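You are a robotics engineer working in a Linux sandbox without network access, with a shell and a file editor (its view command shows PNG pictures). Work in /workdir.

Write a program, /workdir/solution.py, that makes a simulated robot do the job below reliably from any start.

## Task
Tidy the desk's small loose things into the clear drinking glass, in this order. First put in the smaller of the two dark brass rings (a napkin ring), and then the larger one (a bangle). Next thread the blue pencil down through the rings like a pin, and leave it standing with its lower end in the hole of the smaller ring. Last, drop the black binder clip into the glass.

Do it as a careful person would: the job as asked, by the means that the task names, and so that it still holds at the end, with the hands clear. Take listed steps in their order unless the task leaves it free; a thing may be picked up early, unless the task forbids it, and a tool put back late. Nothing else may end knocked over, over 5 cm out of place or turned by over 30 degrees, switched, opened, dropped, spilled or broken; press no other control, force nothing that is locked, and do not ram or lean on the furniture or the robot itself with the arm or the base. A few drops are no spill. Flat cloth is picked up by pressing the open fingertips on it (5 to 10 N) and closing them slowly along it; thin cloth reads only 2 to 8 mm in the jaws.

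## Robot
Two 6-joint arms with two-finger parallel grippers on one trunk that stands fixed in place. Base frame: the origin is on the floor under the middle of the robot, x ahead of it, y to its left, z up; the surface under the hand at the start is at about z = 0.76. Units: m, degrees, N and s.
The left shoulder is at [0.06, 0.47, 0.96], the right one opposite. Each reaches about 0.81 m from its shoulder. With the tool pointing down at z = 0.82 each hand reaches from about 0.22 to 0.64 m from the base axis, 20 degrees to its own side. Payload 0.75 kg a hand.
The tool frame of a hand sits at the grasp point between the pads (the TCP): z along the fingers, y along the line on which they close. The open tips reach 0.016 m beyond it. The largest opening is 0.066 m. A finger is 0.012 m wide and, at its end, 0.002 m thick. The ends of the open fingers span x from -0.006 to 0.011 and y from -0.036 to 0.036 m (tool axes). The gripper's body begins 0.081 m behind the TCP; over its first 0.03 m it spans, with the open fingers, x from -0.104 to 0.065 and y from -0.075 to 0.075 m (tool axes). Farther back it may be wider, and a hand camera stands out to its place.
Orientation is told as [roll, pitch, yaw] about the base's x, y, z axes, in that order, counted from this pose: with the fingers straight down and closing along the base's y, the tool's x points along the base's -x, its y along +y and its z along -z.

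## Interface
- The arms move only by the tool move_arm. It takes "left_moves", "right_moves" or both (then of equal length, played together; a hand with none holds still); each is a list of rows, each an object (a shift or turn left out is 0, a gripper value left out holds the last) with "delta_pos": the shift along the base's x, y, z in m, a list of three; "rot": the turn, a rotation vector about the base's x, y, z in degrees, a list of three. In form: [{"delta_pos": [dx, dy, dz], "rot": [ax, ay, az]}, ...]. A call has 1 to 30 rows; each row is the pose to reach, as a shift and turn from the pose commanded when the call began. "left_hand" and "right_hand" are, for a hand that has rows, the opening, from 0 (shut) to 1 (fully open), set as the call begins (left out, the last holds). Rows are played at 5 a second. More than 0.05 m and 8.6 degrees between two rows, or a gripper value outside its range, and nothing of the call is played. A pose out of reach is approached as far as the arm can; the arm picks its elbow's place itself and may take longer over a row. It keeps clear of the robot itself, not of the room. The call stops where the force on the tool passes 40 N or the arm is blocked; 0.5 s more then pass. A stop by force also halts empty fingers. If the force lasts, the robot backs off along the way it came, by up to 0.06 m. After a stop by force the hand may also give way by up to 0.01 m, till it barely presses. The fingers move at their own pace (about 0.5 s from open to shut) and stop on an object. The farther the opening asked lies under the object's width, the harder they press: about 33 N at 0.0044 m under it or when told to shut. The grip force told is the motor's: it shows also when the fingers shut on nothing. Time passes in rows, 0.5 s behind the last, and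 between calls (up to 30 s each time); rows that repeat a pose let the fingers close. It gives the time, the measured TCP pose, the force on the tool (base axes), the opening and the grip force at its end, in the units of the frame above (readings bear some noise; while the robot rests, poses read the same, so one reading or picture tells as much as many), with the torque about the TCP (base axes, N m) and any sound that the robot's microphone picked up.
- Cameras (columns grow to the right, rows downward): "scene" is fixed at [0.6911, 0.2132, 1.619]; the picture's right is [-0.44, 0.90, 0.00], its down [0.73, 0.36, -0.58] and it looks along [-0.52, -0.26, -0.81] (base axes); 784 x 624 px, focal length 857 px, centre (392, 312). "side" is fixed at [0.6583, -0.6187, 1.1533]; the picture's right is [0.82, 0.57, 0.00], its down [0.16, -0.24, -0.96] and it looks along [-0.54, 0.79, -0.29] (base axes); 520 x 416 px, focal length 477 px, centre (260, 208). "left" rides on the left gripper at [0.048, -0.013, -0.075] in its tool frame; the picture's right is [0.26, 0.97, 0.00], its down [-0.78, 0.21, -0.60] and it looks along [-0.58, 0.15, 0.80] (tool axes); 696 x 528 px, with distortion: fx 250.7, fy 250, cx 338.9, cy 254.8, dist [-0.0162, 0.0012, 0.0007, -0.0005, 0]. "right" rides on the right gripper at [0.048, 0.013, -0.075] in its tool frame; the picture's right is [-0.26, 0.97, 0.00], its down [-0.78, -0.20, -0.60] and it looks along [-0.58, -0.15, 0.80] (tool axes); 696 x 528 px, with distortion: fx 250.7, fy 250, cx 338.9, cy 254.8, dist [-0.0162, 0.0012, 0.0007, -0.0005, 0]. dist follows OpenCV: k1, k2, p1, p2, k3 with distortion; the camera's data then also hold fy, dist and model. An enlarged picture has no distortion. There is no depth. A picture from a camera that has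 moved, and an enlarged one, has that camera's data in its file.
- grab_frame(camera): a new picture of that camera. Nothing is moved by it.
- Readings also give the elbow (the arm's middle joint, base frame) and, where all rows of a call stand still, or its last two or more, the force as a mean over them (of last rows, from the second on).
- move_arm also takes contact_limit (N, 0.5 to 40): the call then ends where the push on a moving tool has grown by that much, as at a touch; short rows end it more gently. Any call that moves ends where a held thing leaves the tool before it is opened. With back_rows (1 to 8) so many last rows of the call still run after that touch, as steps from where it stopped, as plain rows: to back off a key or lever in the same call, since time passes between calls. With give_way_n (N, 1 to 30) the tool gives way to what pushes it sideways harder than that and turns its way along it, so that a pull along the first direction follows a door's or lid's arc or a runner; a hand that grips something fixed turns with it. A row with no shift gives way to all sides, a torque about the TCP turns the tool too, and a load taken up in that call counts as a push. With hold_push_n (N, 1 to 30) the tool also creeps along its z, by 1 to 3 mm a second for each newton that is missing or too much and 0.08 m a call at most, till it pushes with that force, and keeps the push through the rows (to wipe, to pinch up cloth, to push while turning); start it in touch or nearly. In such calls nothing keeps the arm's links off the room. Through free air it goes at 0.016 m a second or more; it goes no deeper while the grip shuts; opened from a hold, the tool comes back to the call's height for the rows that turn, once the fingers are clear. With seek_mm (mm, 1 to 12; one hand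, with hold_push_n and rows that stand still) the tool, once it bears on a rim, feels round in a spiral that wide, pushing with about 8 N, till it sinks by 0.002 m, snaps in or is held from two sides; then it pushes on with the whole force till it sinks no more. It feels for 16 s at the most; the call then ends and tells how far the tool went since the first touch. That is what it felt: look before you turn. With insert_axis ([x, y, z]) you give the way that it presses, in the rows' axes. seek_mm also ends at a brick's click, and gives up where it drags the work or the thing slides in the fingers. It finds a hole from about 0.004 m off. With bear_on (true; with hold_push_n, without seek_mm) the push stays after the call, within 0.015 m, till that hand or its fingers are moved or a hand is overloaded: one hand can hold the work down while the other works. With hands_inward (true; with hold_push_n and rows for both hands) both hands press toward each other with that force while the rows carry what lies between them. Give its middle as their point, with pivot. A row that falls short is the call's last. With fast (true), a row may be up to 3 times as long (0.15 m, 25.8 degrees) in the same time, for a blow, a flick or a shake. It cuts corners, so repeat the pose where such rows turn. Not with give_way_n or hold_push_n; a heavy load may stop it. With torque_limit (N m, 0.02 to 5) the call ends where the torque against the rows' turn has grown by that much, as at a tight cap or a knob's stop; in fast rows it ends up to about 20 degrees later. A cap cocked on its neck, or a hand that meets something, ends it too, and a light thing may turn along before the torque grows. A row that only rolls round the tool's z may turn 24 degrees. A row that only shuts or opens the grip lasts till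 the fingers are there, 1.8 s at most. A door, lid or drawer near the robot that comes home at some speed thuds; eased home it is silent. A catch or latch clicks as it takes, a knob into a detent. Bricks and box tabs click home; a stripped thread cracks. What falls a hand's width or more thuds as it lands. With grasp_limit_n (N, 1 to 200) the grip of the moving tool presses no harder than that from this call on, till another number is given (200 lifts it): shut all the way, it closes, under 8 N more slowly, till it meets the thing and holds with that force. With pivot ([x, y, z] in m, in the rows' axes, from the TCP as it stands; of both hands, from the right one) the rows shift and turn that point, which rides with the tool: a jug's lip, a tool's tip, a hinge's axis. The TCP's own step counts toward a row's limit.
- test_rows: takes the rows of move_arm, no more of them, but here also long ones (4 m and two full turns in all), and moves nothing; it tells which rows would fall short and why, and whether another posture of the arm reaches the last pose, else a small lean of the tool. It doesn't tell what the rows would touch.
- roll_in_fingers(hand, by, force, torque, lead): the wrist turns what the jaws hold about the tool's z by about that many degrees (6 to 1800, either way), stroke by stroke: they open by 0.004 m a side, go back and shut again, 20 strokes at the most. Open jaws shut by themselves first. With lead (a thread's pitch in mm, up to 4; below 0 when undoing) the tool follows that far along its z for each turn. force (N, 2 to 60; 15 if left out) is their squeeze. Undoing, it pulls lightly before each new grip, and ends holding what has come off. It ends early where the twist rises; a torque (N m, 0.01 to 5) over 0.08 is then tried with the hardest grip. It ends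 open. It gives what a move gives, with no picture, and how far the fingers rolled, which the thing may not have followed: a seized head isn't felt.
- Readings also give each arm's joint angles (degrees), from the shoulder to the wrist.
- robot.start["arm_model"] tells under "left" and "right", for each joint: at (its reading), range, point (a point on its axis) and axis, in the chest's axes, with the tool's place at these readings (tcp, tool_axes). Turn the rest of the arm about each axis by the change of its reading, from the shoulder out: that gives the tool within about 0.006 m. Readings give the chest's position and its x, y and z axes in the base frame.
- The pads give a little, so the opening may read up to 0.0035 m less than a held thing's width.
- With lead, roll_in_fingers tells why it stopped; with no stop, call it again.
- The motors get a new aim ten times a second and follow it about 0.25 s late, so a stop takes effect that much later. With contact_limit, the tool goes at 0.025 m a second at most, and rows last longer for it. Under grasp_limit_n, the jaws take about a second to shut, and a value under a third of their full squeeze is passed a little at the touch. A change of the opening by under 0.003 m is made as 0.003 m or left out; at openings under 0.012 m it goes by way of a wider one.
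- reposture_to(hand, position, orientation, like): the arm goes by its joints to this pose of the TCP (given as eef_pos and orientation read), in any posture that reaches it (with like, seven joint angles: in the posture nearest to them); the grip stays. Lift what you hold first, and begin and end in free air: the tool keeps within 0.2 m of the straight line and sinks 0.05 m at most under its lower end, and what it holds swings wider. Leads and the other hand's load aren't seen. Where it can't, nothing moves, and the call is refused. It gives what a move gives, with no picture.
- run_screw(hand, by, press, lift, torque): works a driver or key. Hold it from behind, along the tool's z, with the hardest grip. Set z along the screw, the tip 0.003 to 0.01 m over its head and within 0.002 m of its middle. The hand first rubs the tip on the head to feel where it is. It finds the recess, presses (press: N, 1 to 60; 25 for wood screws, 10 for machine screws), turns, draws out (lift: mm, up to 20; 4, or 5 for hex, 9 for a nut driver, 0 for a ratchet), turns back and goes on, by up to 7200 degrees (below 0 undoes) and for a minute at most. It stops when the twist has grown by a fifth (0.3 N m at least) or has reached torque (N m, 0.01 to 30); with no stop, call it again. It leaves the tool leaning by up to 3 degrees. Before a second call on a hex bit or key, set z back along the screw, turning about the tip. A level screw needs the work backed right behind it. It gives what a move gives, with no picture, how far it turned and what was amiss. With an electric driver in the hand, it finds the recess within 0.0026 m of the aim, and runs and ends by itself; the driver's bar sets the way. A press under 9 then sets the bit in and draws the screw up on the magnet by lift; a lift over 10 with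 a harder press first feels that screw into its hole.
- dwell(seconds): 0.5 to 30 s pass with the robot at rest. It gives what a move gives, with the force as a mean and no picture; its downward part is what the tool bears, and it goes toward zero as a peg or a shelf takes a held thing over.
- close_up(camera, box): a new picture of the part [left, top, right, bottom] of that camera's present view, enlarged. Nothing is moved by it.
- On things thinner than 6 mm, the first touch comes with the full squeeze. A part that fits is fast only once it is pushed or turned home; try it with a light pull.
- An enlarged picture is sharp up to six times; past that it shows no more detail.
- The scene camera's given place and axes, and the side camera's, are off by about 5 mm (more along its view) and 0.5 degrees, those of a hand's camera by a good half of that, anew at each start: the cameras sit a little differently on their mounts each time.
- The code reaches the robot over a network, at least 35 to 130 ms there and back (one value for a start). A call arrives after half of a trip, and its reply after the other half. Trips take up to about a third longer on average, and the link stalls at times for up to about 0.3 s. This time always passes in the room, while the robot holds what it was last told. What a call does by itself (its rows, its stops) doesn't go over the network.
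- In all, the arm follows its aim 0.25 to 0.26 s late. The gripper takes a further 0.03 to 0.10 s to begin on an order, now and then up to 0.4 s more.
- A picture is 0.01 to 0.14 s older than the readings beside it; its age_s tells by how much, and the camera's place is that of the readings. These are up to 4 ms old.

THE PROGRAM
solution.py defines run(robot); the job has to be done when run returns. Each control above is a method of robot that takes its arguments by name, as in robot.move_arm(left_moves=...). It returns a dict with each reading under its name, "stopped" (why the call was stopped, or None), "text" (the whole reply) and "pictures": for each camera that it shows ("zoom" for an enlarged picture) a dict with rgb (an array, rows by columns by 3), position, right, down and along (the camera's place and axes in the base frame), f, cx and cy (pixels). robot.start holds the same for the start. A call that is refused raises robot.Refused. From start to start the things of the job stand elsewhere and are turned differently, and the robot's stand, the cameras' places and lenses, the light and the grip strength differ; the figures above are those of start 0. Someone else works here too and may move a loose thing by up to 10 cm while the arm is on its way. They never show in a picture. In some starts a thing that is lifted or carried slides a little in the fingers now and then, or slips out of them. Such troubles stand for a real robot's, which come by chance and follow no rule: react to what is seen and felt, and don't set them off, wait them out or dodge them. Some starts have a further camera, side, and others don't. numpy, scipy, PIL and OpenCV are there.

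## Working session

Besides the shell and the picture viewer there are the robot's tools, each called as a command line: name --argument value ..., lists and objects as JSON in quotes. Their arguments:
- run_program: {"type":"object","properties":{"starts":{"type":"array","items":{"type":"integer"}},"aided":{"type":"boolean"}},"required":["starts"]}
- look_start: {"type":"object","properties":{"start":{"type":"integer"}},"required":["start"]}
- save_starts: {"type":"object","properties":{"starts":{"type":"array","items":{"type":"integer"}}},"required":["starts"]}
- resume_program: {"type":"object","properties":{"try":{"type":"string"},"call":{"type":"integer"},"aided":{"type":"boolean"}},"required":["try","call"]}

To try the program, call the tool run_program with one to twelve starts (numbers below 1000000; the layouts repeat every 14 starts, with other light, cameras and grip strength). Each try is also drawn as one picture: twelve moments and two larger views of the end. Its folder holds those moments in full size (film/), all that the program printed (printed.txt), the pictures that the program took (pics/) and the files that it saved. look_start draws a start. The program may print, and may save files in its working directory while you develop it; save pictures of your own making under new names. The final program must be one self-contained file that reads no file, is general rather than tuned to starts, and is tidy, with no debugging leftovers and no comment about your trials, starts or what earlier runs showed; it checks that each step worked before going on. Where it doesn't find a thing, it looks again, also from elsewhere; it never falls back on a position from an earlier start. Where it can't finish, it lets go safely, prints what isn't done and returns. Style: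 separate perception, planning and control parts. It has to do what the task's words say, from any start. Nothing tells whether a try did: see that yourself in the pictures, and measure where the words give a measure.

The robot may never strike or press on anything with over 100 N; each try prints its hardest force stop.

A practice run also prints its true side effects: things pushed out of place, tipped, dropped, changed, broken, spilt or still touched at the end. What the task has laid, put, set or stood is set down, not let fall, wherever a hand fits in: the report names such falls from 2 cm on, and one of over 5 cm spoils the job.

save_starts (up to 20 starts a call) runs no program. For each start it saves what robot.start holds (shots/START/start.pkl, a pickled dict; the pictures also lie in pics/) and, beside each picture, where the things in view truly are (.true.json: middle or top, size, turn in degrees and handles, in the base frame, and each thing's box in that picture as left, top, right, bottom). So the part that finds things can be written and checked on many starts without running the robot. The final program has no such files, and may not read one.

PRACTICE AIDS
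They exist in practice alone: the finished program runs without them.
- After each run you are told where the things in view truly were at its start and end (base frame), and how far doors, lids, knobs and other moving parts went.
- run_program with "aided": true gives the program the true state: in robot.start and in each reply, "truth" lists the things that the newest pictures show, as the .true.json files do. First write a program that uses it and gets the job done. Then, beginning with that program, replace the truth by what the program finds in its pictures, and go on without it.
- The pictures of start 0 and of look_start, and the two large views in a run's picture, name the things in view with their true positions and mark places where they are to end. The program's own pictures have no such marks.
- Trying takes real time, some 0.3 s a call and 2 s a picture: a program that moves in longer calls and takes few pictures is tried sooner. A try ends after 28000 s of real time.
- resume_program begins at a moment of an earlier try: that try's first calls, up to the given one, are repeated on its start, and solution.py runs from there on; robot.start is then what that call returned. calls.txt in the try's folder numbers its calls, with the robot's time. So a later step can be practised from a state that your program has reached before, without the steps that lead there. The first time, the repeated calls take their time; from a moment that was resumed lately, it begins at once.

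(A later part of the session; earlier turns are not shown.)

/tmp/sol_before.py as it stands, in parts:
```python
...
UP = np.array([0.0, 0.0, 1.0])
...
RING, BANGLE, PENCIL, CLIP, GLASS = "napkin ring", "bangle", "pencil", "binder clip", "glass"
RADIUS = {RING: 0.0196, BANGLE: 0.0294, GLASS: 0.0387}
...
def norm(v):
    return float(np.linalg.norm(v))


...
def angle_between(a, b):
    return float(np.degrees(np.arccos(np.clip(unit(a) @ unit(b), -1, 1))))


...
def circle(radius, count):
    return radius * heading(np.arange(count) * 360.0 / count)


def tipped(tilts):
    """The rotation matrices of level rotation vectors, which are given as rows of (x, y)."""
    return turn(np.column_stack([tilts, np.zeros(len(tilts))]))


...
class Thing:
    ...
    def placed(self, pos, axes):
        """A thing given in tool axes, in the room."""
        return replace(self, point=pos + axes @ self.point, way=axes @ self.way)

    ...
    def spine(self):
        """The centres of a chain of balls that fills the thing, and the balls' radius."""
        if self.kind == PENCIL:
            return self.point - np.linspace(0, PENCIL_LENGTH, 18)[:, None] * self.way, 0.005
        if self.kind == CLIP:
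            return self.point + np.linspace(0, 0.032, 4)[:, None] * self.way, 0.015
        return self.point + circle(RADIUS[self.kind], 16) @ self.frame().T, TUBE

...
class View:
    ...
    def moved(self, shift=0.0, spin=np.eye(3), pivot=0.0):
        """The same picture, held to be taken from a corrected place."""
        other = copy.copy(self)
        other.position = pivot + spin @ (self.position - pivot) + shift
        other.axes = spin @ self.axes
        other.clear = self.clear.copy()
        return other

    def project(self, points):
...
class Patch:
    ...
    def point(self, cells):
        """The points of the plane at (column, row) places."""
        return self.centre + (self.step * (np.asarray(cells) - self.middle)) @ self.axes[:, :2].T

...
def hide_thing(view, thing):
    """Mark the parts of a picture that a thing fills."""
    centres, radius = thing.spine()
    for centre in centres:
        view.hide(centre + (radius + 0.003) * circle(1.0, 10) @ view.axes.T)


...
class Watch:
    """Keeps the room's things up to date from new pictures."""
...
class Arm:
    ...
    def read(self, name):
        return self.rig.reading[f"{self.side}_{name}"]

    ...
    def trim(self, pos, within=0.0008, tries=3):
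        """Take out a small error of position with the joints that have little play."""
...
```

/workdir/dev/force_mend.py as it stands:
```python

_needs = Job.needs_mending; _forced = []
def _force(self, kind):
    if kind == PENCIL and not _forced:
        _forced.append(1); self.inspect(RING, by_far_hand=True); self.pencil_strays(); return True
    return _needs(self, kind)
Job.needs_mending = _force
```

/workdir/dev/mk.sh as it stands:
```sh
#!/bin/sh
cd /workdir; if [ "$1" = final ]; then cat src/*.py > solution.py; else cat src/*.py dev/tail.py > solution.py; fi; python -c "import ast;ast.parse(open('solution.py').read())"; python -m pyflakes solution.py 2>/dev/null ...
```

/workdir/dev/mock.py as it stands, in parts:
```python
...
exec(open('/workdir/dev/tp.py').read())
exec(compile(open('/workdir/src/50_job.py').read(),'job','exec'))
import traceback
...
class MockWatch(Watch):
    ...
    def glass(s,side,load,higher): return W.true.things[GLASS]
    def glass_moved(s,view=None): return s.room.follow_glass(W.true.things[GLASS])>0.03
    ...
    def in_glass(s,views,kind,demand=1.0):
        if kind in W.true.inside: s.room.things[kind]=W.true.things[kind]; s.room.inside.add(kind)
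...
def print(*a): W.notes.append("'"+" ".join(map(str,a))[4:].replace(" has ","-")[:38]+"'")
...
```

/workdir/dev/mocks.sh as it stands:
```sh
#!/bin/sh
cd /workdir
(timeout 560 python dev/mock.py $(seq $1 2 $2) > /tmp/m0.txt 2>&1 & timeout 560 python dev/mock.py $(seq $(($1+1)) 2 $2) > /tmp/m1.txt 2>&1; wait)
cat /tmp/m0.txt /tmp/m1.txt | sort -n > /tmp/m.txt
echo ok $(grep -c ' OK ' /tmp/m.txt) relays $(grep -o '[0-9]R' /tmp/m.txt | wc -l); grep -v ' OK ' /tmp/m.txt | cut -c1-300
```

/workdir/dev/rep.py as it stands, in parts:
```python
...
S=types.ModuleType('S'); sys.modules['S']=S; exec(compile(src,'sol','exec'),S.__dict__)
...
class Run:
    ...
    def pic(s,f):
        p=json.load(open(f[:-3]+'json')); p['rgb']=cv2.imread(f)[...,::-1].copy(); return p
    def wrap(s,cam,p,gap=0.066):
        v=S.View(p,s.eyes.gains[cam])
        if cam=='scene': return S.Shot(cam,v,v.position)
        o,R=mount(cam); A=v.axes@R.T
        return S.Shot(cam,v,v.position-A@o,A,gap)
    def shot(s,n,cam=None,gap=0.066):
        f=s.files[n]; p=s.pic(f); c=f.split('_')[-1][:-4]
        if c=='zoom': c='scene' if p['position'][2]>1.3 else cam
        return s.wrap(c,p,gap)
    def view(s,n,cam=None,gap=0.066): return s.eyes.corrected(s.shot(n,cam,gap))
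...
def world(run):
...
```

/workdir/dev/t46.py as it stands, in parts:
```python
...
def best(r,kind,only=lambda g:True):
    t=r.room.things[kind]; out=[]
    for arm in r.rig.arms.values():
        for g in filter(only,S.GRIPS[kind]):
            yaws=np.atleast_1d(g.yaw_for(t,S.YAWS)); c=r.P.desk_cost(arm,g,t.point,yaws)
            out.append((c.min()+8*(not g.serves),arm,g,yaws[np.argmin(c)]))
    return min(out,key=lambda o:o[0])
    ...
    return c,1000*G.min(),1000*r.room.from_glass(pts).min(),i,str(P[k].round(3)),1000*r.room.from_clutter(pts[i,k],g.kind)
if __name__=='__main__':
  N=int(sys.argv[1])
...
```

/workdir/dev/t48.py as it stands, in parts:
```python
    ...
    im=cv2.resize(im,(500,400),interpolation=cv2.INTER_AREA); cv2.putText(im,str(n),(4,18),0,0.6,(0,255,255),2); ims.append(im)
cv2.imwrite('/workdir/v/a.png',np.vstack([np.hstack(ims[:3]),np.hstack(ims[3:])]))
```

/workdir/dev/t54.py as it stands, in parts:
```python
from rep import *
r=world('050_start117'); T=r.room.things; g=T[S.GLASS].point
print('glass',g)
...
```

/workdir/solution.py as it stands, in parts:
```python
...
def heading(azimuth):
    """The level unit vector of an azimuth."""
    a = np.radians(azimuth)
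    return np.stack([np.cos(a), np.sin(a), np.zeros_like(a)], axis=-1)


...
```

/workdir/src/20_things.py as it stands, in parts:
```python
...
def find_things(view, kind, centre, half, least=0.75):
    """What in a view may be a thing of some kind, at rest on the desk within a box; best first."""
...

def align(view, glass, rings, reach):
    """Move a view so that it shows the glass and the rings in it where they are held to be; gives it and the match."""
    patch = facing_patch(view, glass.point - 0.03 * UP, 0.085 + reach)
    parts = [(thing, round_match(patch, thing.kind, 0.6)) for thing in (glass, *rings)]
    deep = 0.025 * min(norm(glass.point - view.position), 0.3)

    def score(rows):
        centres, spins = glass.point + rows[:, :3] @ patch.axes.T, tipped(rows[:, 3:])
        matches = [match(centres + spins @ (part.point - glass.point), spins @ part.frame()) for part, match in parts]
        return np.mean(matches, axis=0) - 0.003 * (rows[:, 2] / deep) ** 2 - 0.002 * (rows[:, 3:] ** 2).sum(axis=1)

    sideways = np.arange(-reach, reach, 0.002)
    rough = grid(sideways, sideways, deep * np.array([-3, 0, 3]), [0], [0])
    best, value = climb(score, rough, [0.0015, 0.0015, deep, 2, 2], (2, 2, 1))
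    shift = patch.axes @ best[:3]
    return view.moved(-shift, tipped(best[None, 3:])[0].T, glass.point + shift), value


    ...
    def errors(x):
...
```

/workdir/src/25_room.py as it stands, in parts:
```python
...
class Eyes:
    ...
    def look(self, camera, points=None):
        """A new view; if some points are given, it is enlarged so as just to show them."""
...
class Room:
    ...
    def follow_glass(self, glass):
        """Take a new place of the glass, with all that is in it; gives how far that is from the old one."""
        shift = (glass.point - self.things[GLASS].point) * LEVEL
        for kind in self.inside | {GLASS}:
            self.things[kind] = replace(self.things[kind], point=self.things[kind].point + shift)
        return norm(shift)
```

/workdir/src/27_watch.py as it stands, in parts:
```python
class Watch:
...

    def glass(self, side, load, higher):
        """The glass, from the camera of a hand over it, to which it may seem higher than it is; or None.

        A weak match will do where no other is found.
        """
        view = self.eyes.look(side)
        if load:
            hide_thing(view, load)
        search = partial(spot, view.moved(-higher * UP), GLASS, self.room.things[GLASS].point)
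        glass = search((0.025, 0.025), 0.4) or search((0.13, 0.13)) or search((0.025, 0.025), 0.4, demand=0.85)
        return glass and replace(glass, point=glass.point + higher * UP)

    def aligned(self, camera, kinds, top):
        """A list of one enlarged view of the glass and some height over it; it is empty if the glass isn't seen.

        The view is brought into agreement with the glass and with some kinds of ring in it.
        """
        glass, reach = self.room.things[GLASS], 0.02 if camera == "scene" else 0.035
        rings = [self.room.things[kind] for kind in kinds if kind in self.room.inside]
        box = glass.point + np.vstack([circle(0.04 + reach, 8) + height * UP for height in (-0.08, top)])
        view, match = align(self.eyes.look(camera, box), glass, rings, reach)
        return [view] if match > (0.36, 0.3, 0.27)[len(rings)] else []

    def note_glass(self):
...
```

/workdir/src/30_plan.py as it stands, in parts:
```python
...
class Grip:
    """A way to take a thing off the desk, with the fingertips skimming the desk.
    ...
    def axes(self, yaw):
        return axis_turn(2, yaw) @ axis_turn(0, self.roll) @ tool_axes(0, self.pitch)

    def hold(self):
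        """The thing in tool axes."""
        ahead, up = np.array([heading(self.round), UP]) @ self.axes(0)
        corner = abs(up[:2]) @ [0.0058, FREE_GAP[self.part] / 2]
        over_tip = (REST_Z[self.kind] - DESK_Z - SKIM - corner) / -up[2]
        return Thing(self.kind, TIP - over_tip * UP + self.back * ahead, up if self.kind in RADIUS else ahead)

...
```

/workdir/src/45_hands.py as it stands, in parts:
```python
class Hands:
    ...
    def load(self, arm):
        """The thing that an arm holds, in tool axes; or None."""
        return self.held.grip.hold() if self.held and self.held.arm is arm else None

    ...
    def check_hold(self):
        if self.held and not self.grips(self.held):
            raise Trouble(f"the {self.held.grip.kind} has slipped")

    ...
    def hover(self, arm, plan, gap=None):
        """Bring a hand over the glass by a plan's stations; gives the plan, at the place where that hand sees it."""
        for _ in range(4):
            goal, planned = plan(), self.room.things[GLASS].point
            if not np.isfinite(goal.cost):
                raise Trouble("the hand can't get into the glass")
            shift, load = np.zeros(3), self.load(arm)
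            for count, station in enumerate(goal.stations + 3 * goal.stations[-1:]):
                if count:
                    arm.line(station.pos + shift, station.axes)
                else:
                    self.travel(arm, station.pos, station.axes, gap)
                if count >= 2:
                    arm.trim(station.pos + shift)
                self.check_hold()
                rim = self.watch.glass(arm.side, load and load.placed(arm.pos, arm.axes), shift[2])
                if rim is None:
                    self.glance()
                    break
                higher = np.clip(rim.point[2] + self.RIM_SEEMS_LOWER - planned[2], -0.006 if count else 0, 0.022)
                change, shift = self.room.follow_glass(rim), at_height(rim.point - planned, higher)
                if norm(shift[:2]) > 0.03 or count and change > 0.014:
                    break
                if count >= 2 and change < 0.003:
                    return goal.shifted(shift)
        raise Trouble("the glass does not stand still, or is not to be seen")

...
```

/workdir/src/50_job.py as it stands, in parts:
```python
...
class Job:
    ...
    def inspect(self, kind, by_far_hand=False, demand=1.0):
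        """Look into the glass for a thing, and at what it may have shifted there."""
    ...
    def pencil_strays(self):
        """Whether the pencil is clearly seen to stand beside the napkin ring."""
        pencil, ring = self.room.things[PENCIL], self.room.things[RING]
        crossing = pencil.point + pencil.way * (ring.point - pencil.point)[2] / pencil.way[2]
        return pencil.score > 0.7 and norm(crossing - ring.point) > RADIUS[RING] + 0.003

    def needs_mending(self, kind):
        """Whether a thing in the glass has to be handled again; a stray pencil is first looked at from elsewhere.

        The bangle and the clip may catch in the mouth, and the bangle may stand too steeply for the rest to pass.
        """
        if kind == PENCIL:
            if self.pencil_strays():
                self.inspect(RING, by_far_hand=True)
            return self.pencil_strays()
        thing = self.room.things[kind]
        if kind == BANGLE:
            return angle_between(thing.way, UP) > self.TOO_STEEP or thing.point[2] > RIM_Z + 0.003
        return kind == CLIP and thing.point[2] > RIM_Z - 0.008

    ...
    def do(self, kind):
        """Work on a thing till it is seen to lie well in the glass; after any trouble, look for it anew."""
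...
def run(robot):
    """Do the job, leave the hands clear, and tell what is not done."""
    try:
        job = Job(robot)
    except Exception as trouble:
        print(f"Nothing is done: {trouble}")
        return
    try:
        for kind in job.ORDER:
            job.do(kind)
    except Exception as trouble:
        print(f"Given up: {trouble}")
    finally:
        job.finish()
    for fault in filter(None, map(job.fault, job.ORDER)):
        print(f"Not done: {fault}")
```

```bash
cd /workdir/dev; cat > t55.py <<'E'
from rep import *
import time
def joint(v,g,rings,reach=0.025):
    a,m=S.align(v,g,rings,reach); return v.position+v.axes@((g.point-a.position)@a.axes),m
def setup(run):
    r=world(run); W=S.Watch(r.eyes,r.room); T=r.room.things
    N=sorted(r.files); cam={n:r.files[n].split('_')[-1][:-4] for n in N}
    pairs=[(a,b) for a,b in zip(N,N[1:]) if cam[a]==cam[b]=='zoom' and r.pic(r.files[a])['position'][2]>1.3 and r.pic(r.files[b])['position'][2]<1.3]
    singles=[b for a,b,c in zip(N,N[1:],N[2:]) if cam[b]=='zoom' and cam[a]!='zoom' and cam[c]!='zoom']
    pair=[p for p in pairs if p[1]<singles[0]][-1]
    W.glass_moved(r.view(max(n for n in N if cam[n]=='scene' and n<=singles[0])))
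    sv,m=S.align(r.view(pair[0]),T[S.GLASS],[],0.02)
    hv,m2=max((S.align(r.view(pair[1],c),T[S.GLASS],[],0.035) for c in('left','right')),key=lambda x:x[1])
    for k in (S.RING,S.BANGLE): W.in_glass([sv,hv],k)
    g=T[S.GLASS].point
    hov=[n for n in N if n>singles[-1] and cam[n] in('left','right')]
    hov=[n for n in hov if np.linalg.norm(r.pic(r.files[n])['position']-g)<0.24]
    last=max(n for n in N if cam[n]=='scene' and n>singles[-1] and n<hov[-1]) if run!='050_start117' else 264
    return r,[n for n in hov if n>(singles[-1]+8 if run!='050_start117' else 264)]
if __name__=='__main__':
  for run in sys.argv[1:]:
    try: r,hov=setup(run)
    except Exception as e: print(run,'skip',repr(e)); continue
    T=r.room.things; G=T[S.GLASS]; g=G.point; B=T[S.BANGLE]
    print(run,'bangle z %.3f tilt %.0f sc %.2f'%(B.point[2],S.angle_between(B.way,S.UP),B.score),flush=True)
    f=lambda p:'%4.0f %4.0f %4.0f'%tuple(1000*(p-g))
    for n in hov:
        v=r.view(n,gap=0.031).moved(-0.008*S.UP)
        t=S.find_things(v,S.GLASS,g,(0.025,0.025),0.4)[:1]; t0=time.time()
        p,m=joint(v,G,[B]); dt=time.time()-t0; p2,m2=joint(v,G,[B,T[S.RING]])
        print(f'  {n} cam {f(v.position)} | rim '+(f'{f(t[0].point)} {t[0].score:.2f}' if t else ' '*19)+f' | +b {f(p)} {m:.2f} | +b+r {f(p2)} {m2:.2f}',flush=True)
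E
(timeout 500 python t55.py 050_start117 050_start116 050_start115 > /tmp/a.txt 2>&1 & timeout 500 python t55.py 050_start110 050_start111 050_start112 049_start98 049_start99 049_start100 049_start103 047_start84 047_start88 > /tmp/b.txt 2>&1; wait); cat /tmp/a.txt /tmp/b.txt
```

```text
050_start117 bangle z 0.848 tilt 18 sc 0.53
  281 cam -137  -56  127 | rim   -5   10   -9 0.43 | +b   -6    9   -4 0.47 | +b+r   -3   10   -4 0.42
  283 cam -114  -37  104 | rim   -6    8   -4 0.46 | +b   -5    9   -4 0.51 | +b+r   -7    8   -0 0.47
  288 cam -112  -39   57 | rim  -10   -0    6 0.40 | +b  -11    7   -6 0.39 | +b+r  -12    7   -6 0.26
  292 cam -106  -42   58 | rim  -15    3    5 0.37 | +b   -9    6   -5 0.40 | +b+r   -9    7   -5 0.27
  296 cam -106  -50   64 | rim  -20    6    6 0.37 | +b  -10    6   -6 0.48 | +b+r  -10    6   -6 0.32
  300 cam -132  -62  134 | rim   -7    8   -5 0.46 | +b   -6    9   -6 0.51 | +b+r   -5    9   -6 0.48
  302 cam -112  -34  102 | rim   -1   10   -5 0.47 | +b   -5    9   -5 0.54 | +b+r   -5    9   -4 0.48
  307 cam -109  -39   54 | rim   -5   -5    2 0.41 | +b  -12    6   -6 0.42 | +b+r  -12    6   -6 0.28
  310 cam -116  -43   63 | rim   -1   -1   -0 0.37 | +b  -10    6   -6 0.43 | +b+r  -10    6   -6 0.29
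  314 cam -108  -53   67 | rim   -2    5   -6 0.40 | +b  -10    7   -6 0.48 | +b+r  -10    7   -6 0.32
  317 cam -108  -48   72 | rim   -2   -4    1 0.44 | +b  -11    7   -5 0.49 | +b+r  -11    7   -5 0.32
  321 cam -134  -57  133 | rim   -6    8   -5 0.47 | +b   -6    8   -5 0.48 | +b+r   -6    9   -5 0.45
  323 cam -117  -41  104 | rim   -6    8   -4 0.53 | +b   -5    8   -4 0.51 | +b+r   -7    8   -1 0.45
  326 cam -110  -40   58 | rim    0   -1   -1 0.36 | +b  -11    7   -6 0.41 | +b+r  -10    7   -7 0.27
  331 cam -105  -49   64 | rim  -17   11    2 0.43 | +b  -10    6   -6 0.46 | +b+r  -11    6   -6 0.30
  335 cam -128  -60  134 | rim   -6    8   -5 0.50 | +b   -5    8   -5 0.49 | +b+r   -6    8   -5 0.45
  337 cam -111  -37  101 | rim   -4    9   -8 0.49 | +b   -5    8   -4 0.46 | +b+r   -5    8   -3 0.43
  342 cam -109  -40   56 | rim   -6   -0    4 0.38 | +b  -12    6   -7 0.39 | +b+r  -12    6   -6 0.26
  347 cam -106  -42   58 | rim   -6   -5    2 0.37 | +b   -9    7   -5 0.39 | +b+r   -9    7   -5 0.26
  350 cam -115  -43   62 | rim   -2   -1   -1 0.35 | +b  -11    7   -5 0.41 | +b+r  -10    7   -6 0.28
  353 cam -107  -45   61 | rim   -7   -8    3 0.41 | +b   -9    7   -7 0.42 | +b+r   -9    7   -7 0.28
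  357 cam -129  -59  136 | rim   -7    8   -5 0.47 | +b   -6    8   -4 0.49 | +b+r   -6    8   -4 0.46
  359 cam -114  -40  101 | rim   -6    8   -4 0.48 | +b   -6    9   -4 0.45 | +b+r   -5    9   -4 0.41
  364 cam -109  -40   55 | rim   -1   -0    1 0.37 | +b  -11    7   -7 0.39 | +b+r  -11    7   -7 0.26
  369 cam -117  -43   64 | rim   -4   -3    1 0.39 | +b  -11    7   -6 0.41 | +b+r  -10    7   -7 0.28
  373 cam -108  -51   64 | rim  -21    7    5 0.39 | +b  -10    7   -7 0.50 | +b+r  -10    7   -7 0.33
  378 cam -110  -47   72 | rim  -25    5    5 0.45 | +b  -10    7   -6 0.47 | +b+r  -10    7   -6 0.31
  382 cam -136  -59  137 | rim   -6    8   -6 0.49 | +b   -3    9   -5 0.47 | +b+r   -5    8   -5 0.44
  384 cam -122  -44  108 | rim   -6    9   -6 0.51 | +b   -6    8   -4 0.45 | +b+r   -7    9   -2 0.41
  389 cam -111  -38   56 | rim   -8    1    5 0.36 | +b  -11    7   -7 0.39 | +b+r  -11    7   -7 0.26
  394 cam -103  -49   62 | rim  -20    7    4 0.34 | +b  -10    7   -6 0.45 | +b+r  -10    7   -6 0.30
  399 cam  -98  -43   60 | rim  -20   10    2 0.35 | +b  -10    7   -6 0.44 | +b+r  -10    7   -6 0.29
050_start116 bangle z 0.835 tilt 32 sc 0.53
  272 cam -125  -61  131 | rim    1    3  -13 0.48 | +b   -2    0  -10 0.46 | +b+r   -2    0  -10 0.31
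  274 cam -108  -47   96 | rim    1    1  -12 0.48 | +b    1    0  -11 0.50 | +b+r    1    0  -11 0.33
  279 cam  -96  -41   50 | rim                     | +b   -1   -2  -12 0.42 | +b+r   -1   -2  -12 0.27
050_start115 bangle z 0.836 tilt 34 sc 0.43
  285 cam    9 -146  134 | rim   -8   -1  -14 0.60 | +b   -9    2  -16 0.49 | +b+r   -9    0  -15 0.32
  287 cam   -4 -113  104 | rim   -8   -3  -11 0.51 | +b  -10    1  -15 0.50 | +b+r  -10    1  -15 0.32
  292 cam   -5 -113   54 | rim   21  -27   -0 0.34 | +b  -17   -3  -17 0.39 | +b+r  -17   -5  -15 0.25
  296 cam  -11 -110   53 | rim   19  -19   -3 0.32 | +b  -16    2  -18 0.39 | +b+r  -17   -2  -17 0.25
050_start110 bangle z 0.836 tilt 26 sc 0.46
  309 cam  111   86  129 | rim    6   -1   -5 0.44 | +b    6   -2   -3 0.47 | +b+r    7   -2   -3 0.32
  311 cam   95   67   97 | rim    9    0   -0 0.46 | +b    7   -1   -2 0.49 | +b+r    7   -1   -2 0.33
  316 cam   83   59   60 | rim   10   -2    3 0.59 | +b   11   -2    2 0.37 | +b+r   10   -3    2 0.24
050_start111 bangle z 0.836 tilt 23 sc 0.48
  241 cam   90  110  128 | rim    0    5   -7 0.55 | +b    1    5   -8 0.51 | +b+r   -0    4   -9 0.42
  243 cam   81   89  110 | rim   -0    3   -7 0.59 | +b    1    3   -7 0.54 | +b+r    0    3   -7 0.43
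  248 cam   74   83   65 | rim    4   16    0 0.52 | +b   -1    3  -10 0.44 | +b+r   -1    3  -10 0.29
  253 cam   72   89   65 | rim    1    8   -7 0.47 | +b    0    6   -7 0.44 | +b+r    0    6   -7 0.29
  257 cam   97  116  132 | rim    0    5   -7 0.54 | +b   -0    4   -9 0.51 | +b+r    0    5   -7 0.42
  259 cam   84   95  104 | rim    1    3   -8 0.54 | +b    0    3   -8 0.50 | +b+r    1    4   -7 0.41
  264 cam   72   83   62 | rim    5   17   -1 0.50 | +b    0    5   -7 0.44 | +b+r    0    5   -7 0.29
050_start112 bangle z 0.832 tilt 36 sc 0.60
  247 cam  -14 -139  134 | rim   17   -1   -7 0.58 | +b   19   -2   -1 0.30 | +b+r   17  -12   -5 0.23
  249 cam    5 -115  102 | rim   16    0   -7 0.64 | +b   16    3   -8 0.35 | +b+r   19    4   -5 0.22
  253 cam    4 -113   61 | rim   -5  -15    2 0.50 | +b   23   -3   -6 0.38 | +b+r   23   -3   -5 0.25
  257 cam  -13 -139  135 | rim   17   -1   -7 0.58 | +b   19   -2   -2 0.32 | +b+r   17  -11   -5 0.24
  259 cam    6 -117  102 | rim   16    0   -7 0.64 | +b   16    3   -8 0.36 | +b+r   17    1   -7 0.24
  264 cam    4 -113   61 | rim   -7  -15    2 0.50 | +b   22   -4   -4 0.38 | +b+r   23   -4   -4 0.25
  267 cam    8 -114   57 | rim   -4  -11   -2 0.47 | +b   22   -5   -5 0.35 | +b+r   21   -4   -5 0.23
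049_start98 bangle z 0.835 tilt 34 sc 0.45
  272 cam  -34 -139  131 | rim   13  -13   -7 0.50 | +b   15   -7  -11 0.47 | +b+r   15   -7  -11 0.31
  274 cam  -19 -123  111 | rim   11   -9   -7 0.53 | +b   11   -8   -9 0.51 | +b+r   11   -8   -9 0.34
  278 cam  -16 -106   59 | rim    0  -16    3 0.38 | +b   13   -9  -10 0.46 | +b+r   13   -9  -10 0.30
  283 cam  -11 -104   57 | rim    0  -25    5 0.38 | +b   16   -6  -15 0.44 | +b+r   16   -6  -15 0.28
049_start99 bangle z 0.852 tilt 17 sc 0.59
  240 cam  -45 -147  132 | rim    1   -6   -6 0.47 | +b    2   -1  -12 0.48 | +b+r    1   -2  -12 0.43
  242 cam  -35 -125  105 | rim    2   -6   -6 0.48 | +b    2   -4  -11 0.49 | +b+r    2   -4  -11 0.44
  246 cam  -33 -112   61 | rim    4   -3   -3 0.47 | +b    4   -2   -7 0.47 | +b+r    4   -2   -7 0.30
  248 cam  -32 -106   60 | rim    4   -2   -4 0.48 | +b    4   -3   -6 0.48 | +b+r    4   -3   -6 0.32
049_start100 bangle z 0.830 tilt 46 sc 0.53
  329 cam   33 -138  126 | rim    7   -7   -8 0.53 | +b    7   -1  -12 0.36 | +b+r    7   -1  -12 0.30
  331 cam   25 -113  101 | rim    6   -6   -9 0.54 | +b    4   -7   -4 0.34 | +b+r    6   -6   -9 0.28
  334 cam   22 -111   56 | rim  -12  -25    3 0.44 | +b    6   -6  -10 0.42 | +b+r    5   -7   -9 0.28
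049_start103 bangle z 0.849 tilt 26 sc 0.43
  299 cam -124  -60  131 | rim   -4    7   -7 0.53 | +b   -6    6   -2 0.50 | +b+r   -6    5   -2 0.44
  301 cam -106  -40  103 | rim   -4    6   -5 0.54 | +b   -5    6   -1 0.51 | +b+r   -5    5   -1 0.43
  306 cam -106  -34   61 | rim   -9    4    1 0.37 | +b   -8    4   -4 0.41 | +b+r   -8    4   -4 0.27
  310 cam -120  -56  135 | rim   -5    6   -5 0.49 | +b   -5    5   -2 0.51 | +b+r   -6    5   -2 0.44
  312 cam -107  -43  105 | rim   -5    6   -5 0.54 | +b   -5    6   -1 0.50 | +b+r   -5    6   -1 0.43
  317 cam -107  -34   62 | rim   -7   -5    6 0.36 | +b   -8    4   -5 0.40 | +b+r   -9    4   -5 0.26
  322 cam  -94  -37   64 | rim    3   -4    5 0.37 | +b   -9    4   -4 0.38 | +b+r   -8    4   -5 0.25
  327 cam -102  -43   70 | rim    5    1    1 0.35 | +b   -8    4   -5 0.43 | +b+r   -8    4   -5 0.28
  331 cam -146  -53  134 | rim   -4    7   -7 0.50 | +b   -6    6   -2 0.50 | +b+r   -6    6   -4 0.45
  333 cam -111  -44  108 | rim   -4    6   -6 0.53 | +b   -5    6   -1 0.50 | +b+r   -5    5   -1 0.43
  338 cam -108  -34   63 | rim   -4   -2    5 0.36 | +b  -11    5   -4 0.41 | +b+r  -11    5   -4 0.27
  341 cam -111  -38   69 | rim   -4   -5    7 0.41 | +b   -8    4   -6 0.40 | +b+r  -10    4   -5 0.26
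  344 cam -146  -55  134 | rim   -4    7   -7 0.50 | +b   -5    6   -3 0.49 | +b+r   -8    5   -2 0.44
  346 cam -100  -35  102 | rim   -5    6   -5 0.55 | +b   -5    5   -1 0.51 | +b+r   -6    5   -2 0.43
  351 cam -106  -35   62 | rim  -30    5    5 0.44 | +b   -9    4   -5 0.42 | +b+r  -10    5   -5 0.28
  356 cam -121  -58  136 | rim   -5    6   -6 0.50 | +b   -5    5   -2 0.51 | +b+r   -6    5   -2 0.44
  358 cam -109  -42  106 | rim   -4    6   -5 0.53 | +b   -5    6   -2 0.51 | +b+r   -5    6   -2 0.45
  363 cam -106  -33   64 | rim  -18    3   -1 0.42 | +b  -13    3   -4 0.42 | +b+r  -12    3   -5 0.28
  367 cam -119  -58  134 | rim   -5    6   -4 0.50 | +b   -5    6   -2 0.50 | +b+r   -6    5   -2 0.44
  369 cam -111  -45  110 | rim   -4    6   -6 0.53 | +b   -5    6   -1 0.49 | +b+r   -5    5   -2 0.43
  372 cam -107  -35   64 | rim   14   11   -2 0.33 | +b  -11    4   -5 0.42 | +b+r  -11    5   -5 0.28
  375 cam  -92  -37   64 | rim  -15   16   -3 0.46 | +b   -9    5   -4 0.39 | +b+r   -9    5   -4 0.26
  378 cam  -99  -38   64 | rim  -20   16    3 0.42 | +b   -9    4   -4 0.41 | +b+r   -9    4   -4 0.27
  382 cam -119  -55  137 | rim   -4    7   -8 0.52 | +b   -5    6   -2 0.50 | +b+r   -6    5   -2 0.41
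  384 cam -107  -41  103 | rim   -5    6   -4 0.53 | +b   -5    6   -1 0.52 | +b+r   -5    6   -1 0.45
  389 cam -108  -34   64 | rim  -23    4    1 0.46 | +b  -10    5   -5 0.42 | +b+r  -10    5   -5 0.28
047_start84 bangle z 0.852 tilt 20 sc 0.63
  225 cam  -14 -149  134 | rim   14   -9   -6 0.54 | +b   14   -7   -8 0.55 | +b+r   14   -8   -8 0.51
  227 cam   -6 -130  103 | rim   12   -7   -8 0.56 | +b   12   -7   -8 0.54 | +b+r   12   -6   -8 0.50
  232 cam   -1 -109   74 | rim   14   -8   -7 0.52 | +b   13   -7  -11 0.50 | +b+r   12   -7  -11 0.33
047_start88 bangle z 0.848 tilt 15 sc 0.59
  331 cam   36 -143  137 | rim   -3    0  -10 0.44 | +b   -4   -1   -7 0.47 | +b+r   -3   -1   -7 0.43
  333 cam   24 -117   98 | rim   -2   -9    4 0.50 | +b   -4   -1   -7 0.48 | +b+r   -4   -3   -3 0.42
  337 cam   17  -98   48 | rim   -4   -3   -3 0.44 | +b   -3   -6   -7 0.42 | +b+r   -3   -5   -8 0.28
  342 cam   16 -102   54 | rim   -4  -17    3 0.39 | +b   -2   -5   -5 0.45 | +b+r   -2   -5   -4 0.29
  347 cam   21 -109   61 | rim    1   -9    1 0.47 | +b   -2   -6   -5 0.39 | +b+r   -2   -6   -6 0.26
```

```bash
cd /workdir; md5sum solution.py; diff -r src bak/src_run050 && echo same; cd dev; cat > t56.py <<'E'
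from t55 import *
from dataclasses import replace
rng=np.random.default_rng(0)
for run in sys.argv[1:]:
    try: r,hov=setup(run)
    except Exception as e: print(run,'skip',repr(e)); continue
    T=r.room.things; G=T[S.GLASS]; B=T[S.BANGLE]; true=[]; false=[]; near=[]
    for n in hov[:3]:
        v=r.view(n,gap=0.031); p,m=joint(v,G,[B]); true.append(m)
        for k in range(5):
            d=(p-G.point)+rng.uniform(0.03,0.1)*S.heading(rng.uniform(0,360))
            q,m2=joint(v,replace(G,point=G.point+d),[replace(B,point=B.point+d)])
            (false if np.linalg.norm((q-p)[:2])>0.008 else near).append(m2)
    print(run,'true',np.round(true,2),'false max',np.round(sorted(false)[-3:],2),'found anyway',len(near),flush=True)
E
(timeout 540 python t56.py 050_start117 050_start116 050_start115 049_start100 049_start103 047_start84 047_start88 048_start92 048_start93 048_start94 > /tmp/a.txt 2>&1 & timeout 540 python t56.py 050_start110 050_start111 050_start112 049_start98 049_start99 047_start87 047_start89 047_start90 047_start91 048_start96 048_start97 > /tmp/b.txt 2>&1; wait); cat /tmp/a.txt /tmp/b.txt
```

```text
bdefbe40bb02c91222ef4cde487dbefc  solution.py
same
050_start117 true [0.46 0.51 0.38] false max [0.24 0.27 0.27] found anyway 1
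050_start116 true [0.47 0.51 0.44] false max [0.22 0.23 0.27] found anyway 1
050_start115 true [0.51 0.53 0.41] false max [0.26 0.32 0.36] found anyway 0
049_start100 true [0.37 0.35 0.42] false max [0.17 0.2  0.34] found anyway 1
049_start103 true [0.49 0.5  0.39] false max [0.21 0.22 0.23] found anyway 0
047_start84 true [0.55 0.54 0.5 ] false max [0.22 0.22 0.24] found anyway 2
047_start88 true [0.47 0.49 0.42] false max [0.23 0.26 0.44] found anyway 1
048_start92 true [0.41 0.41 0.38] false max [0.22 0.24 0.29] found anyway 2
048_start93 true [0.55 0.56 0.42] false max [0.21 0.24 0.28] found anyway 1
048_start94 true [0.5  0.54 0.48] false max [0.25 0.25 0.26] found anyway 0
050_start110 true [0.47 0.49 0.35] false max [0.28 0.29 0.3 ] found anyway 1
050_start111 true [0.52 0.54 0.45] false max [0.24 0.28 0.28] found anyway 2
050_start112 true [0.31 0.36 0.38] false max [0.23 0.25 0.27] found anyway 0
049_start98 true [0.48 0.51 0.46] false max [0.18 0.2  0.38] found anyway 1
049_start99 true [0.49 0.5  0.47] false max [0.19 0.25 0.26] found anyway 3
047_start87 true [0.46 0.44 0.4 ] false max [0.2  0.2  0.36] found anyway 2
047_start89 true [0.52 0.53 0.5 ] false max [0.18 0.21 0.27] found anyway 1
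047_start90 true [0.47 0.5  0.43] false max [0.22 0.24 0.31] found anyway 2
047_start91 true [0.39 0.43 0.37] false max [0.18 0.19 0.22] found anyway 1
048_start96 true [0.32 0.31 0.47] false max [0.3  0.35 0.37] found anyway 1
048_start97 true [0.52 0.52 0.54] false max [0.2  0.2  0.41] found anyway 1
```

```bash
cd /workdir; python - <<'E'
def sub(p,a,b):
    s=open(p).read(); assert s.count(a)==1,(p,a); open(p,'w').write(s.replace(a,b))
sub('src/20_things.py','''def align(view, glass, rings, reach):
    """Move a view so that it shows the glass and the rings in it where they are held to be; gives it and the match."""
''','''def fit_glass(view, glass, rings, reach):
    """Fit the glass and some rings in it to a view as one body; gives that body's shift and turn, and the match."""
''')
sub('src/20_things.py','''    shift = patch.axes @ best[:3]
    return view.moved(-shift, tipped(best[None, 3:])[0].T, glass.point + shift), value
''','''    return patch.axes @ best[:3], tipped(best[None, 3:])[0], value
''')
sub('src/27_watch.py','''        view, match = align(self.eyes.look(camera, box), glass, rings, reach)
        return [view] if match > (0.36, 0.3, 0.27)[len(rings)] else []
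''','''        view = self.eyes.look(camera, box)
        shift, spin, match = fit_glass(view, glass, rings, reach)
        return [view.moved(-shift, spin.T, glass.point + shift)] if match > (0.36, 0.3, 0.27)[len(rings)] else []
''')
sub('src/27_watch.py','''    def glass(self, side, load, higher):
        """The glass, from the camera of a hand over it, to which it may seem higher than it is; or None.

        A weak match will do where no other is found.
        """
        view = self.eyes.look(side)
        if load:
            hide_thing(view, load)
        search = partial(spot, view.moved(-higher * UP), GLASS, self.room.things[GLASS].point)
''','''    def glass(self, side, load, higher, close):
        """The glass, from the camera of a hand over it, to which it may seem higher than it is; or None.

        From close by, the bangle hides much of the rim, so the two are matched together.
        A weak match will do where no other is found.
        """
        view, known = self.eyes.look(side), self.room.things[GLASS]
        if load:
            hide_thing(view, load)
        view = view.moved(-higher * UP)
        if close and BANGLE in self.room.inside:
            shift, _, match = fit_glass(view, known, [self.room.things[BANGLE]], 0.02)
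            if match > 0.31:
                return replace(known, point=known.point + shift + higher * UP)
        search = partial(spot, view, GLASS, known.point)
''')
sub('src/45_hands.py','''                if count >= 2:
                    arm.trim(station.pos + shift)
                self.check_hold()
                rim = self.watch.glass(arm.side, load and load.placed(arm.pos, arm.axes), shift[2])
''','''                close = count >= 2
                if close:
                    arm.trim(station.pos + shift)
                self.check_hold()
                rim = self.watch.glass(arm.side, load and load.placed(arm.pos, arm.axes), shift[2], close)
''')
sub('src/45_hands.py','if count >= 2 and change < 0.003:','if close and change < 0.003:')
sub('src/50_job.py','''    def needs_mending(self, kind):
        """Whether a thing in the glass has to be handled again; a stray pencil is first looked at from elsewhere.
''','''    def recheck_pencil(self):
        """Look again, from elsewhere, at a pencil that seems to stray."""
        if self.pencil_strays():
            self.inspect(RING, by_far_hand=True)

    def needs_mending(self, kind):
        """Whether a thing in the glass has to be handled again.
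''')
sub('src/50_job.py','''            if self.pencil_strays():
                self.inspect(RING, by_far_hand=True)
            return self.pencil_strays()
''','''            self.recheck_pencil()
            return self.pencil_strays()
''')
sub('src/50_job.py','''            job.do(kind)
''','''            job.do(kind)
        job.recheck_pencil()
''')
E
grep -n "align(" src/*.py dev/mock.py dev/tail.py; grep -n "def glass\|\.glass *=" -A8 dev/mock.py; grep -n "glass" dev/tail.py
```

```text
dev/tail.py:56:def align(view, *a):
dev/tail.py:57:    v, m = _align(view, *a); g = a[0].point
71:    def glass(s,side,load,higher): return W.true.things[GLASS]
72:    def glass_moved(s,view=None): return s.room.follow_glass(W.true.things[GLASS])>0.03
73-    def aligned(s,camera,kinds,top): return [camera] if norm(s.room.things[GLASS].point-W.true.things[GLASS].point)<0.02 and W.rng.random()<0.93 else []
74-    def note_glass(s): pass
75-    def in_glass(s,views,kind,demand=1.0):
76-        if kind in W.true.inside: s.room.things[kind]=W.true.things[kind]; s.room.inside.add(kind)
77-def fit_upright_pencil(views,guess,doubt):
78-    return replace(W.held[1].placed(W.held[0].pos,W.held[0].axes) if W.held else W.true.things[PENCIL],score=2)
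79-def init(j,robot):
80-    j.rig,j.room,j.planner=W.rig,W.room,W.P; j.eyes=W.P.eyes; j.watch=MockWatch(j.eyes,j.room); j.hands=Hands(j.rig,j.room,j.watch,j.planner)
53:for _n in ('thing', 'glass', 'glance', 'glass_moved'): _wrap(Watch, _n)
```

```bash
cd /workdir; sed -i 's/def glass(s,side,load,higher):/def glass(s,side,load,higher,close):/' dev/mock.py; cd dev; cat >> rep.py <<'E'
if not hasattr(S,'align'):
    def _align(view,glass,rings,reach):
        shift,spin,m=S.fit_glass(view,glass,rings,reach); return view.moved(-shift,spin.T,glass.point+shift),m
    S.align=_align
E
cat > t57.py <<'E'
from t55 import *
for run in sys.argv[1:]:
    try: r,hov=setup(run)
    except Exception as e: print(run,'skip',repr(e)); continue
    T=r.room.things; W=S.Watch(r.eyes,r.room); g=T[S.GLASS].point.copy(); higher=0; line=run[-3:]; prev=None
    for count,n in enumerate(hov[:5]):
        sh=r.shot(n,gap=0.031); v=r.view(n,gap=0.031); close=v.position[2]-g[2]<0.092
        if prev and not close: break
        prev=close
        spin,off=r.eyes.errors[sh.camera]; load=S.Grip(S.CLIP,-20,180,0.001).hold().placed(sh.pos+off,spin@sh.axes)
        r.eyes.look=lambda side:v
        rim=W.glass(sh.camera,load,higher,close)
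        if rim is None: line+=' | none'; continue
        higher=np.clip(rim.point[2]+0.002-g[2],-0.006 if count else 0,0.022); ch=r.room.follow_glass(rim)
        line+=' | %s%4.0f %4.0f %4.0f'%(' C'[int(close)],*(1000*(rim.point-g)))+('j' if rim.score==T[S.GLASS].score else ' ')
    print(line,flush=True)
E
(timeout 540 python t57.py 050_start117 050_start116 050_start115 049_start100 049_start103 047_start84 047_start88 048_start92 048_start93 048_start94 > /tmp/a.txt 2>&1 & timeout 540 python t57.py 050_start110 050_start111 050_start112 049_start98 049_start99 047_start87 047_start89 047_start90 047_start91 048_start96 048_start97 > /tmp/b.txt 2>&1; wait); cat /tmp/a.txt /tmp/b.txt
```

```text
117 |    -0   14   -7  |    -4   10   -1  | C  -9    7    2j | C  -9    6    3j | C -10    7    2j
116 |    -1    1   -3  |     1    1   -3  | C   1   -1   -3j
115 |    -8   -1   -5  |    -9   -0   -7  | C -16    3  -10j | C -16    3  -10j
100 |     6   -4   -5  |     4   -1   -7  | C   8    4   -6j
103 |    -8    2    9  |    -6    5    7  | C  -9    4    4j
t84 |    13   -6   -2  |    12   -6   -2  | C  12   -8   -1j
t88 |    -2   -5    6  |    -4    0   -3  | C  -3   -5    2j | C  -3   -6    4j | C  -2   -6    3j
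t92 |     1    8   -1  |    -3   -1   -9  | C  -7    4   -8j | C  -7    5   -8j
t93 |     1   -5    5  |    -1    1   -5  | C  -7   11    3j | C  -7   10    3j | C  -6   14    2j
t94 |     3   -0    1  |     3    0    1  | C   6    4    6j | C   6    6    7j
110 |     3   -3   -1  |     7   -1    2  | C  10   -2   10j
111 |    -0    4   -1  |     2    4    4  | C  -1    5    1j | C   0    6    1j
112 |    17   -2    3  |    15    2   -1  | C  20   -3   -0j
t98 |    12  -13    1  |    11   -9   -1  | C  13  -10   -2j | C  16   -4   -7j
t99 |     1   -7    3  |     2   -6    2  | C   4   -3    4j | C   4   -3    2j
t87 |    -3    1   -3  |    -6    5   -7  | C -14    7  -10j | C -14    5   -8j | C -14    8  -10j
t89 |    -3    4   -3  |    -4    5   -1  | C  -5   -2   -1j | C  -6   -1   -1j
t90 |     7    3   -1  |     7    4   -1  | C   7    6    1j
t91 |     3    1   -1  |     3   -1    5  | C   3    2    5j
t96 |    11   -1   11  |     8   -4    4  | C  13   -3   11j | C  14   -2   12j
t97 |     0    3   -0  |     0    1   -2  | C   0    2   -3j
```

```bash
cd /workdir/dev; cat > t58.py <<'E'
from t55 import *
ims=[]
for run in sys.argv[1:]:
    r,hov=setup(run)
    T=r.room.things; W=S.Watch(r.eyes,r.room); g=T[S.GLASS].point.copy(); higher=0
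    for count,n in enumerate(hov[:3]):
        sh=r.shot(n,gap=0.031); v=r.view(n,gap=0.031); close=count==2
        spin,off=r.eyes.errors[sh.camera]; load=S.Grip(S.CLIP,-20,180,0.001).hold().placed(sh.pos+off,spin@sh.axes)
        r.eyes.look=lambda side:v
        rim=W.glass(sh.camera,load,higher,close)
        higher=np.clip(rim.point[2]+0.002-g[2],-0.006 if count else 0,0.022); r.room.follow_glass(rim)
    im=cv2.imread(r.files[n]).astype(float); im=np.clip(im*110/np.median(im),0,255).astype(np.uint8)
    dz=(rim.point[2]-T[S.GLASS].point[2])*S.UP; B=T[S.BANGLE]
    P=v.project(rim.point+S.circle(S.RADIUS[S.GLASS],36)); x0=int(np.clip(P[:,0].mean()-160,0,376))
    im=cv2.resize(im[:240,x0:x0+320],None,fx=1.5,fy=1.5)
    for p in P: cv2.circle(im,tuple(((p-[x0,0])*1.5).astype(int)),2,(0,255,0),-1)
    for p in v.project(B.spine()[0]+dz): cv2.circle(im,tuple(((p-[x0,0])*1.5).astype(int)),3,(255,0,255),-1)
    cv2.putText(im,run[-3:],(4,350),0,0.6,(0,255,255),2); ims.append(im)
cv2.imwrite('/workdir/v/a.png',np.vstack([np.hstack(ims[:3]),np.hstack(ims[3:])]))
E
python t58.py 048_start93 047_start87 050_start115 050_start117 050_start110 049_start100
```

```text
(no output)
```

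View /workdir/v/a.png

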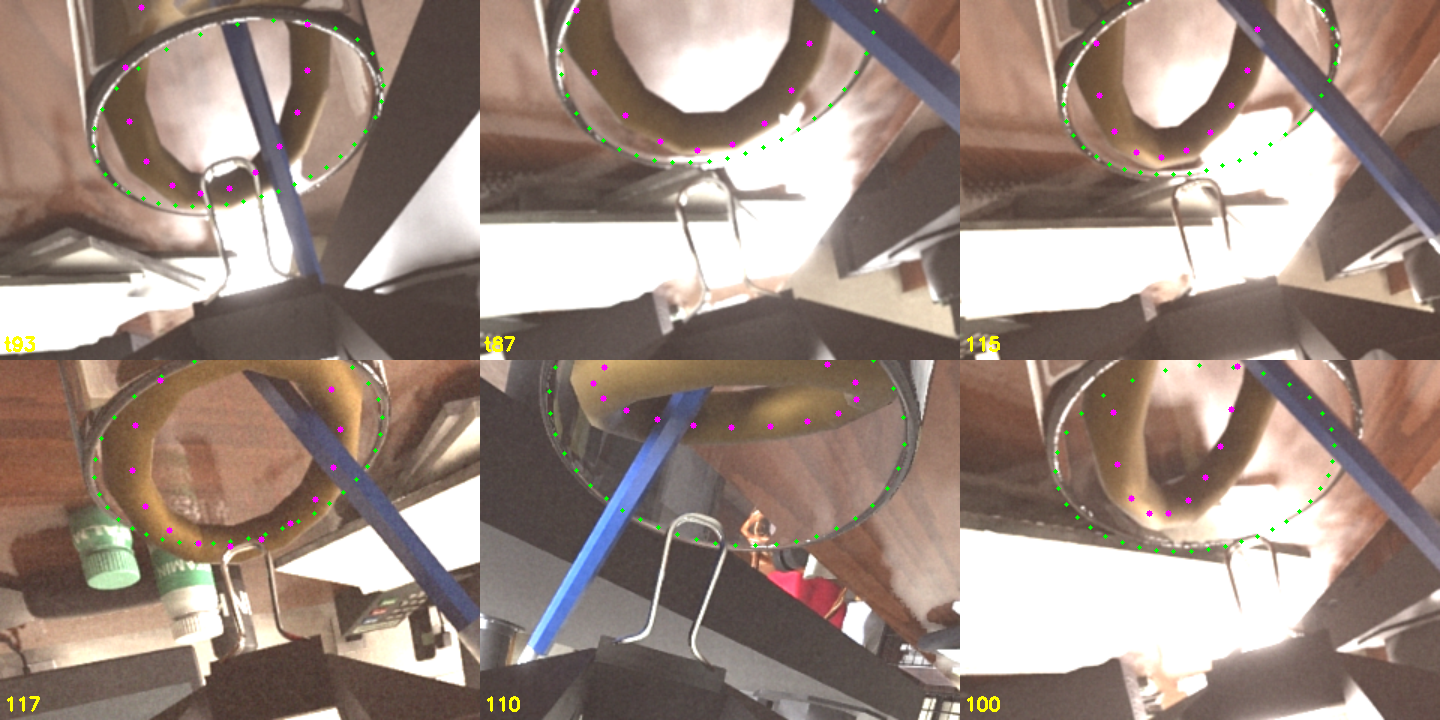

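```bash
cd /workdir; rm -rf bak/src_run051; cp -r src bak/src_run051; cp solution.py bak/solution_run050.py; sh dev/mk.sh final; awk 'length>120' solution.py | wc -l; sh dev/mocks.sh 0 5; md5sum solution.py
```

```text
0
ok 6 relays 3
d6a6a41eedc6285989db71144dcdf4b7  solution.py
```

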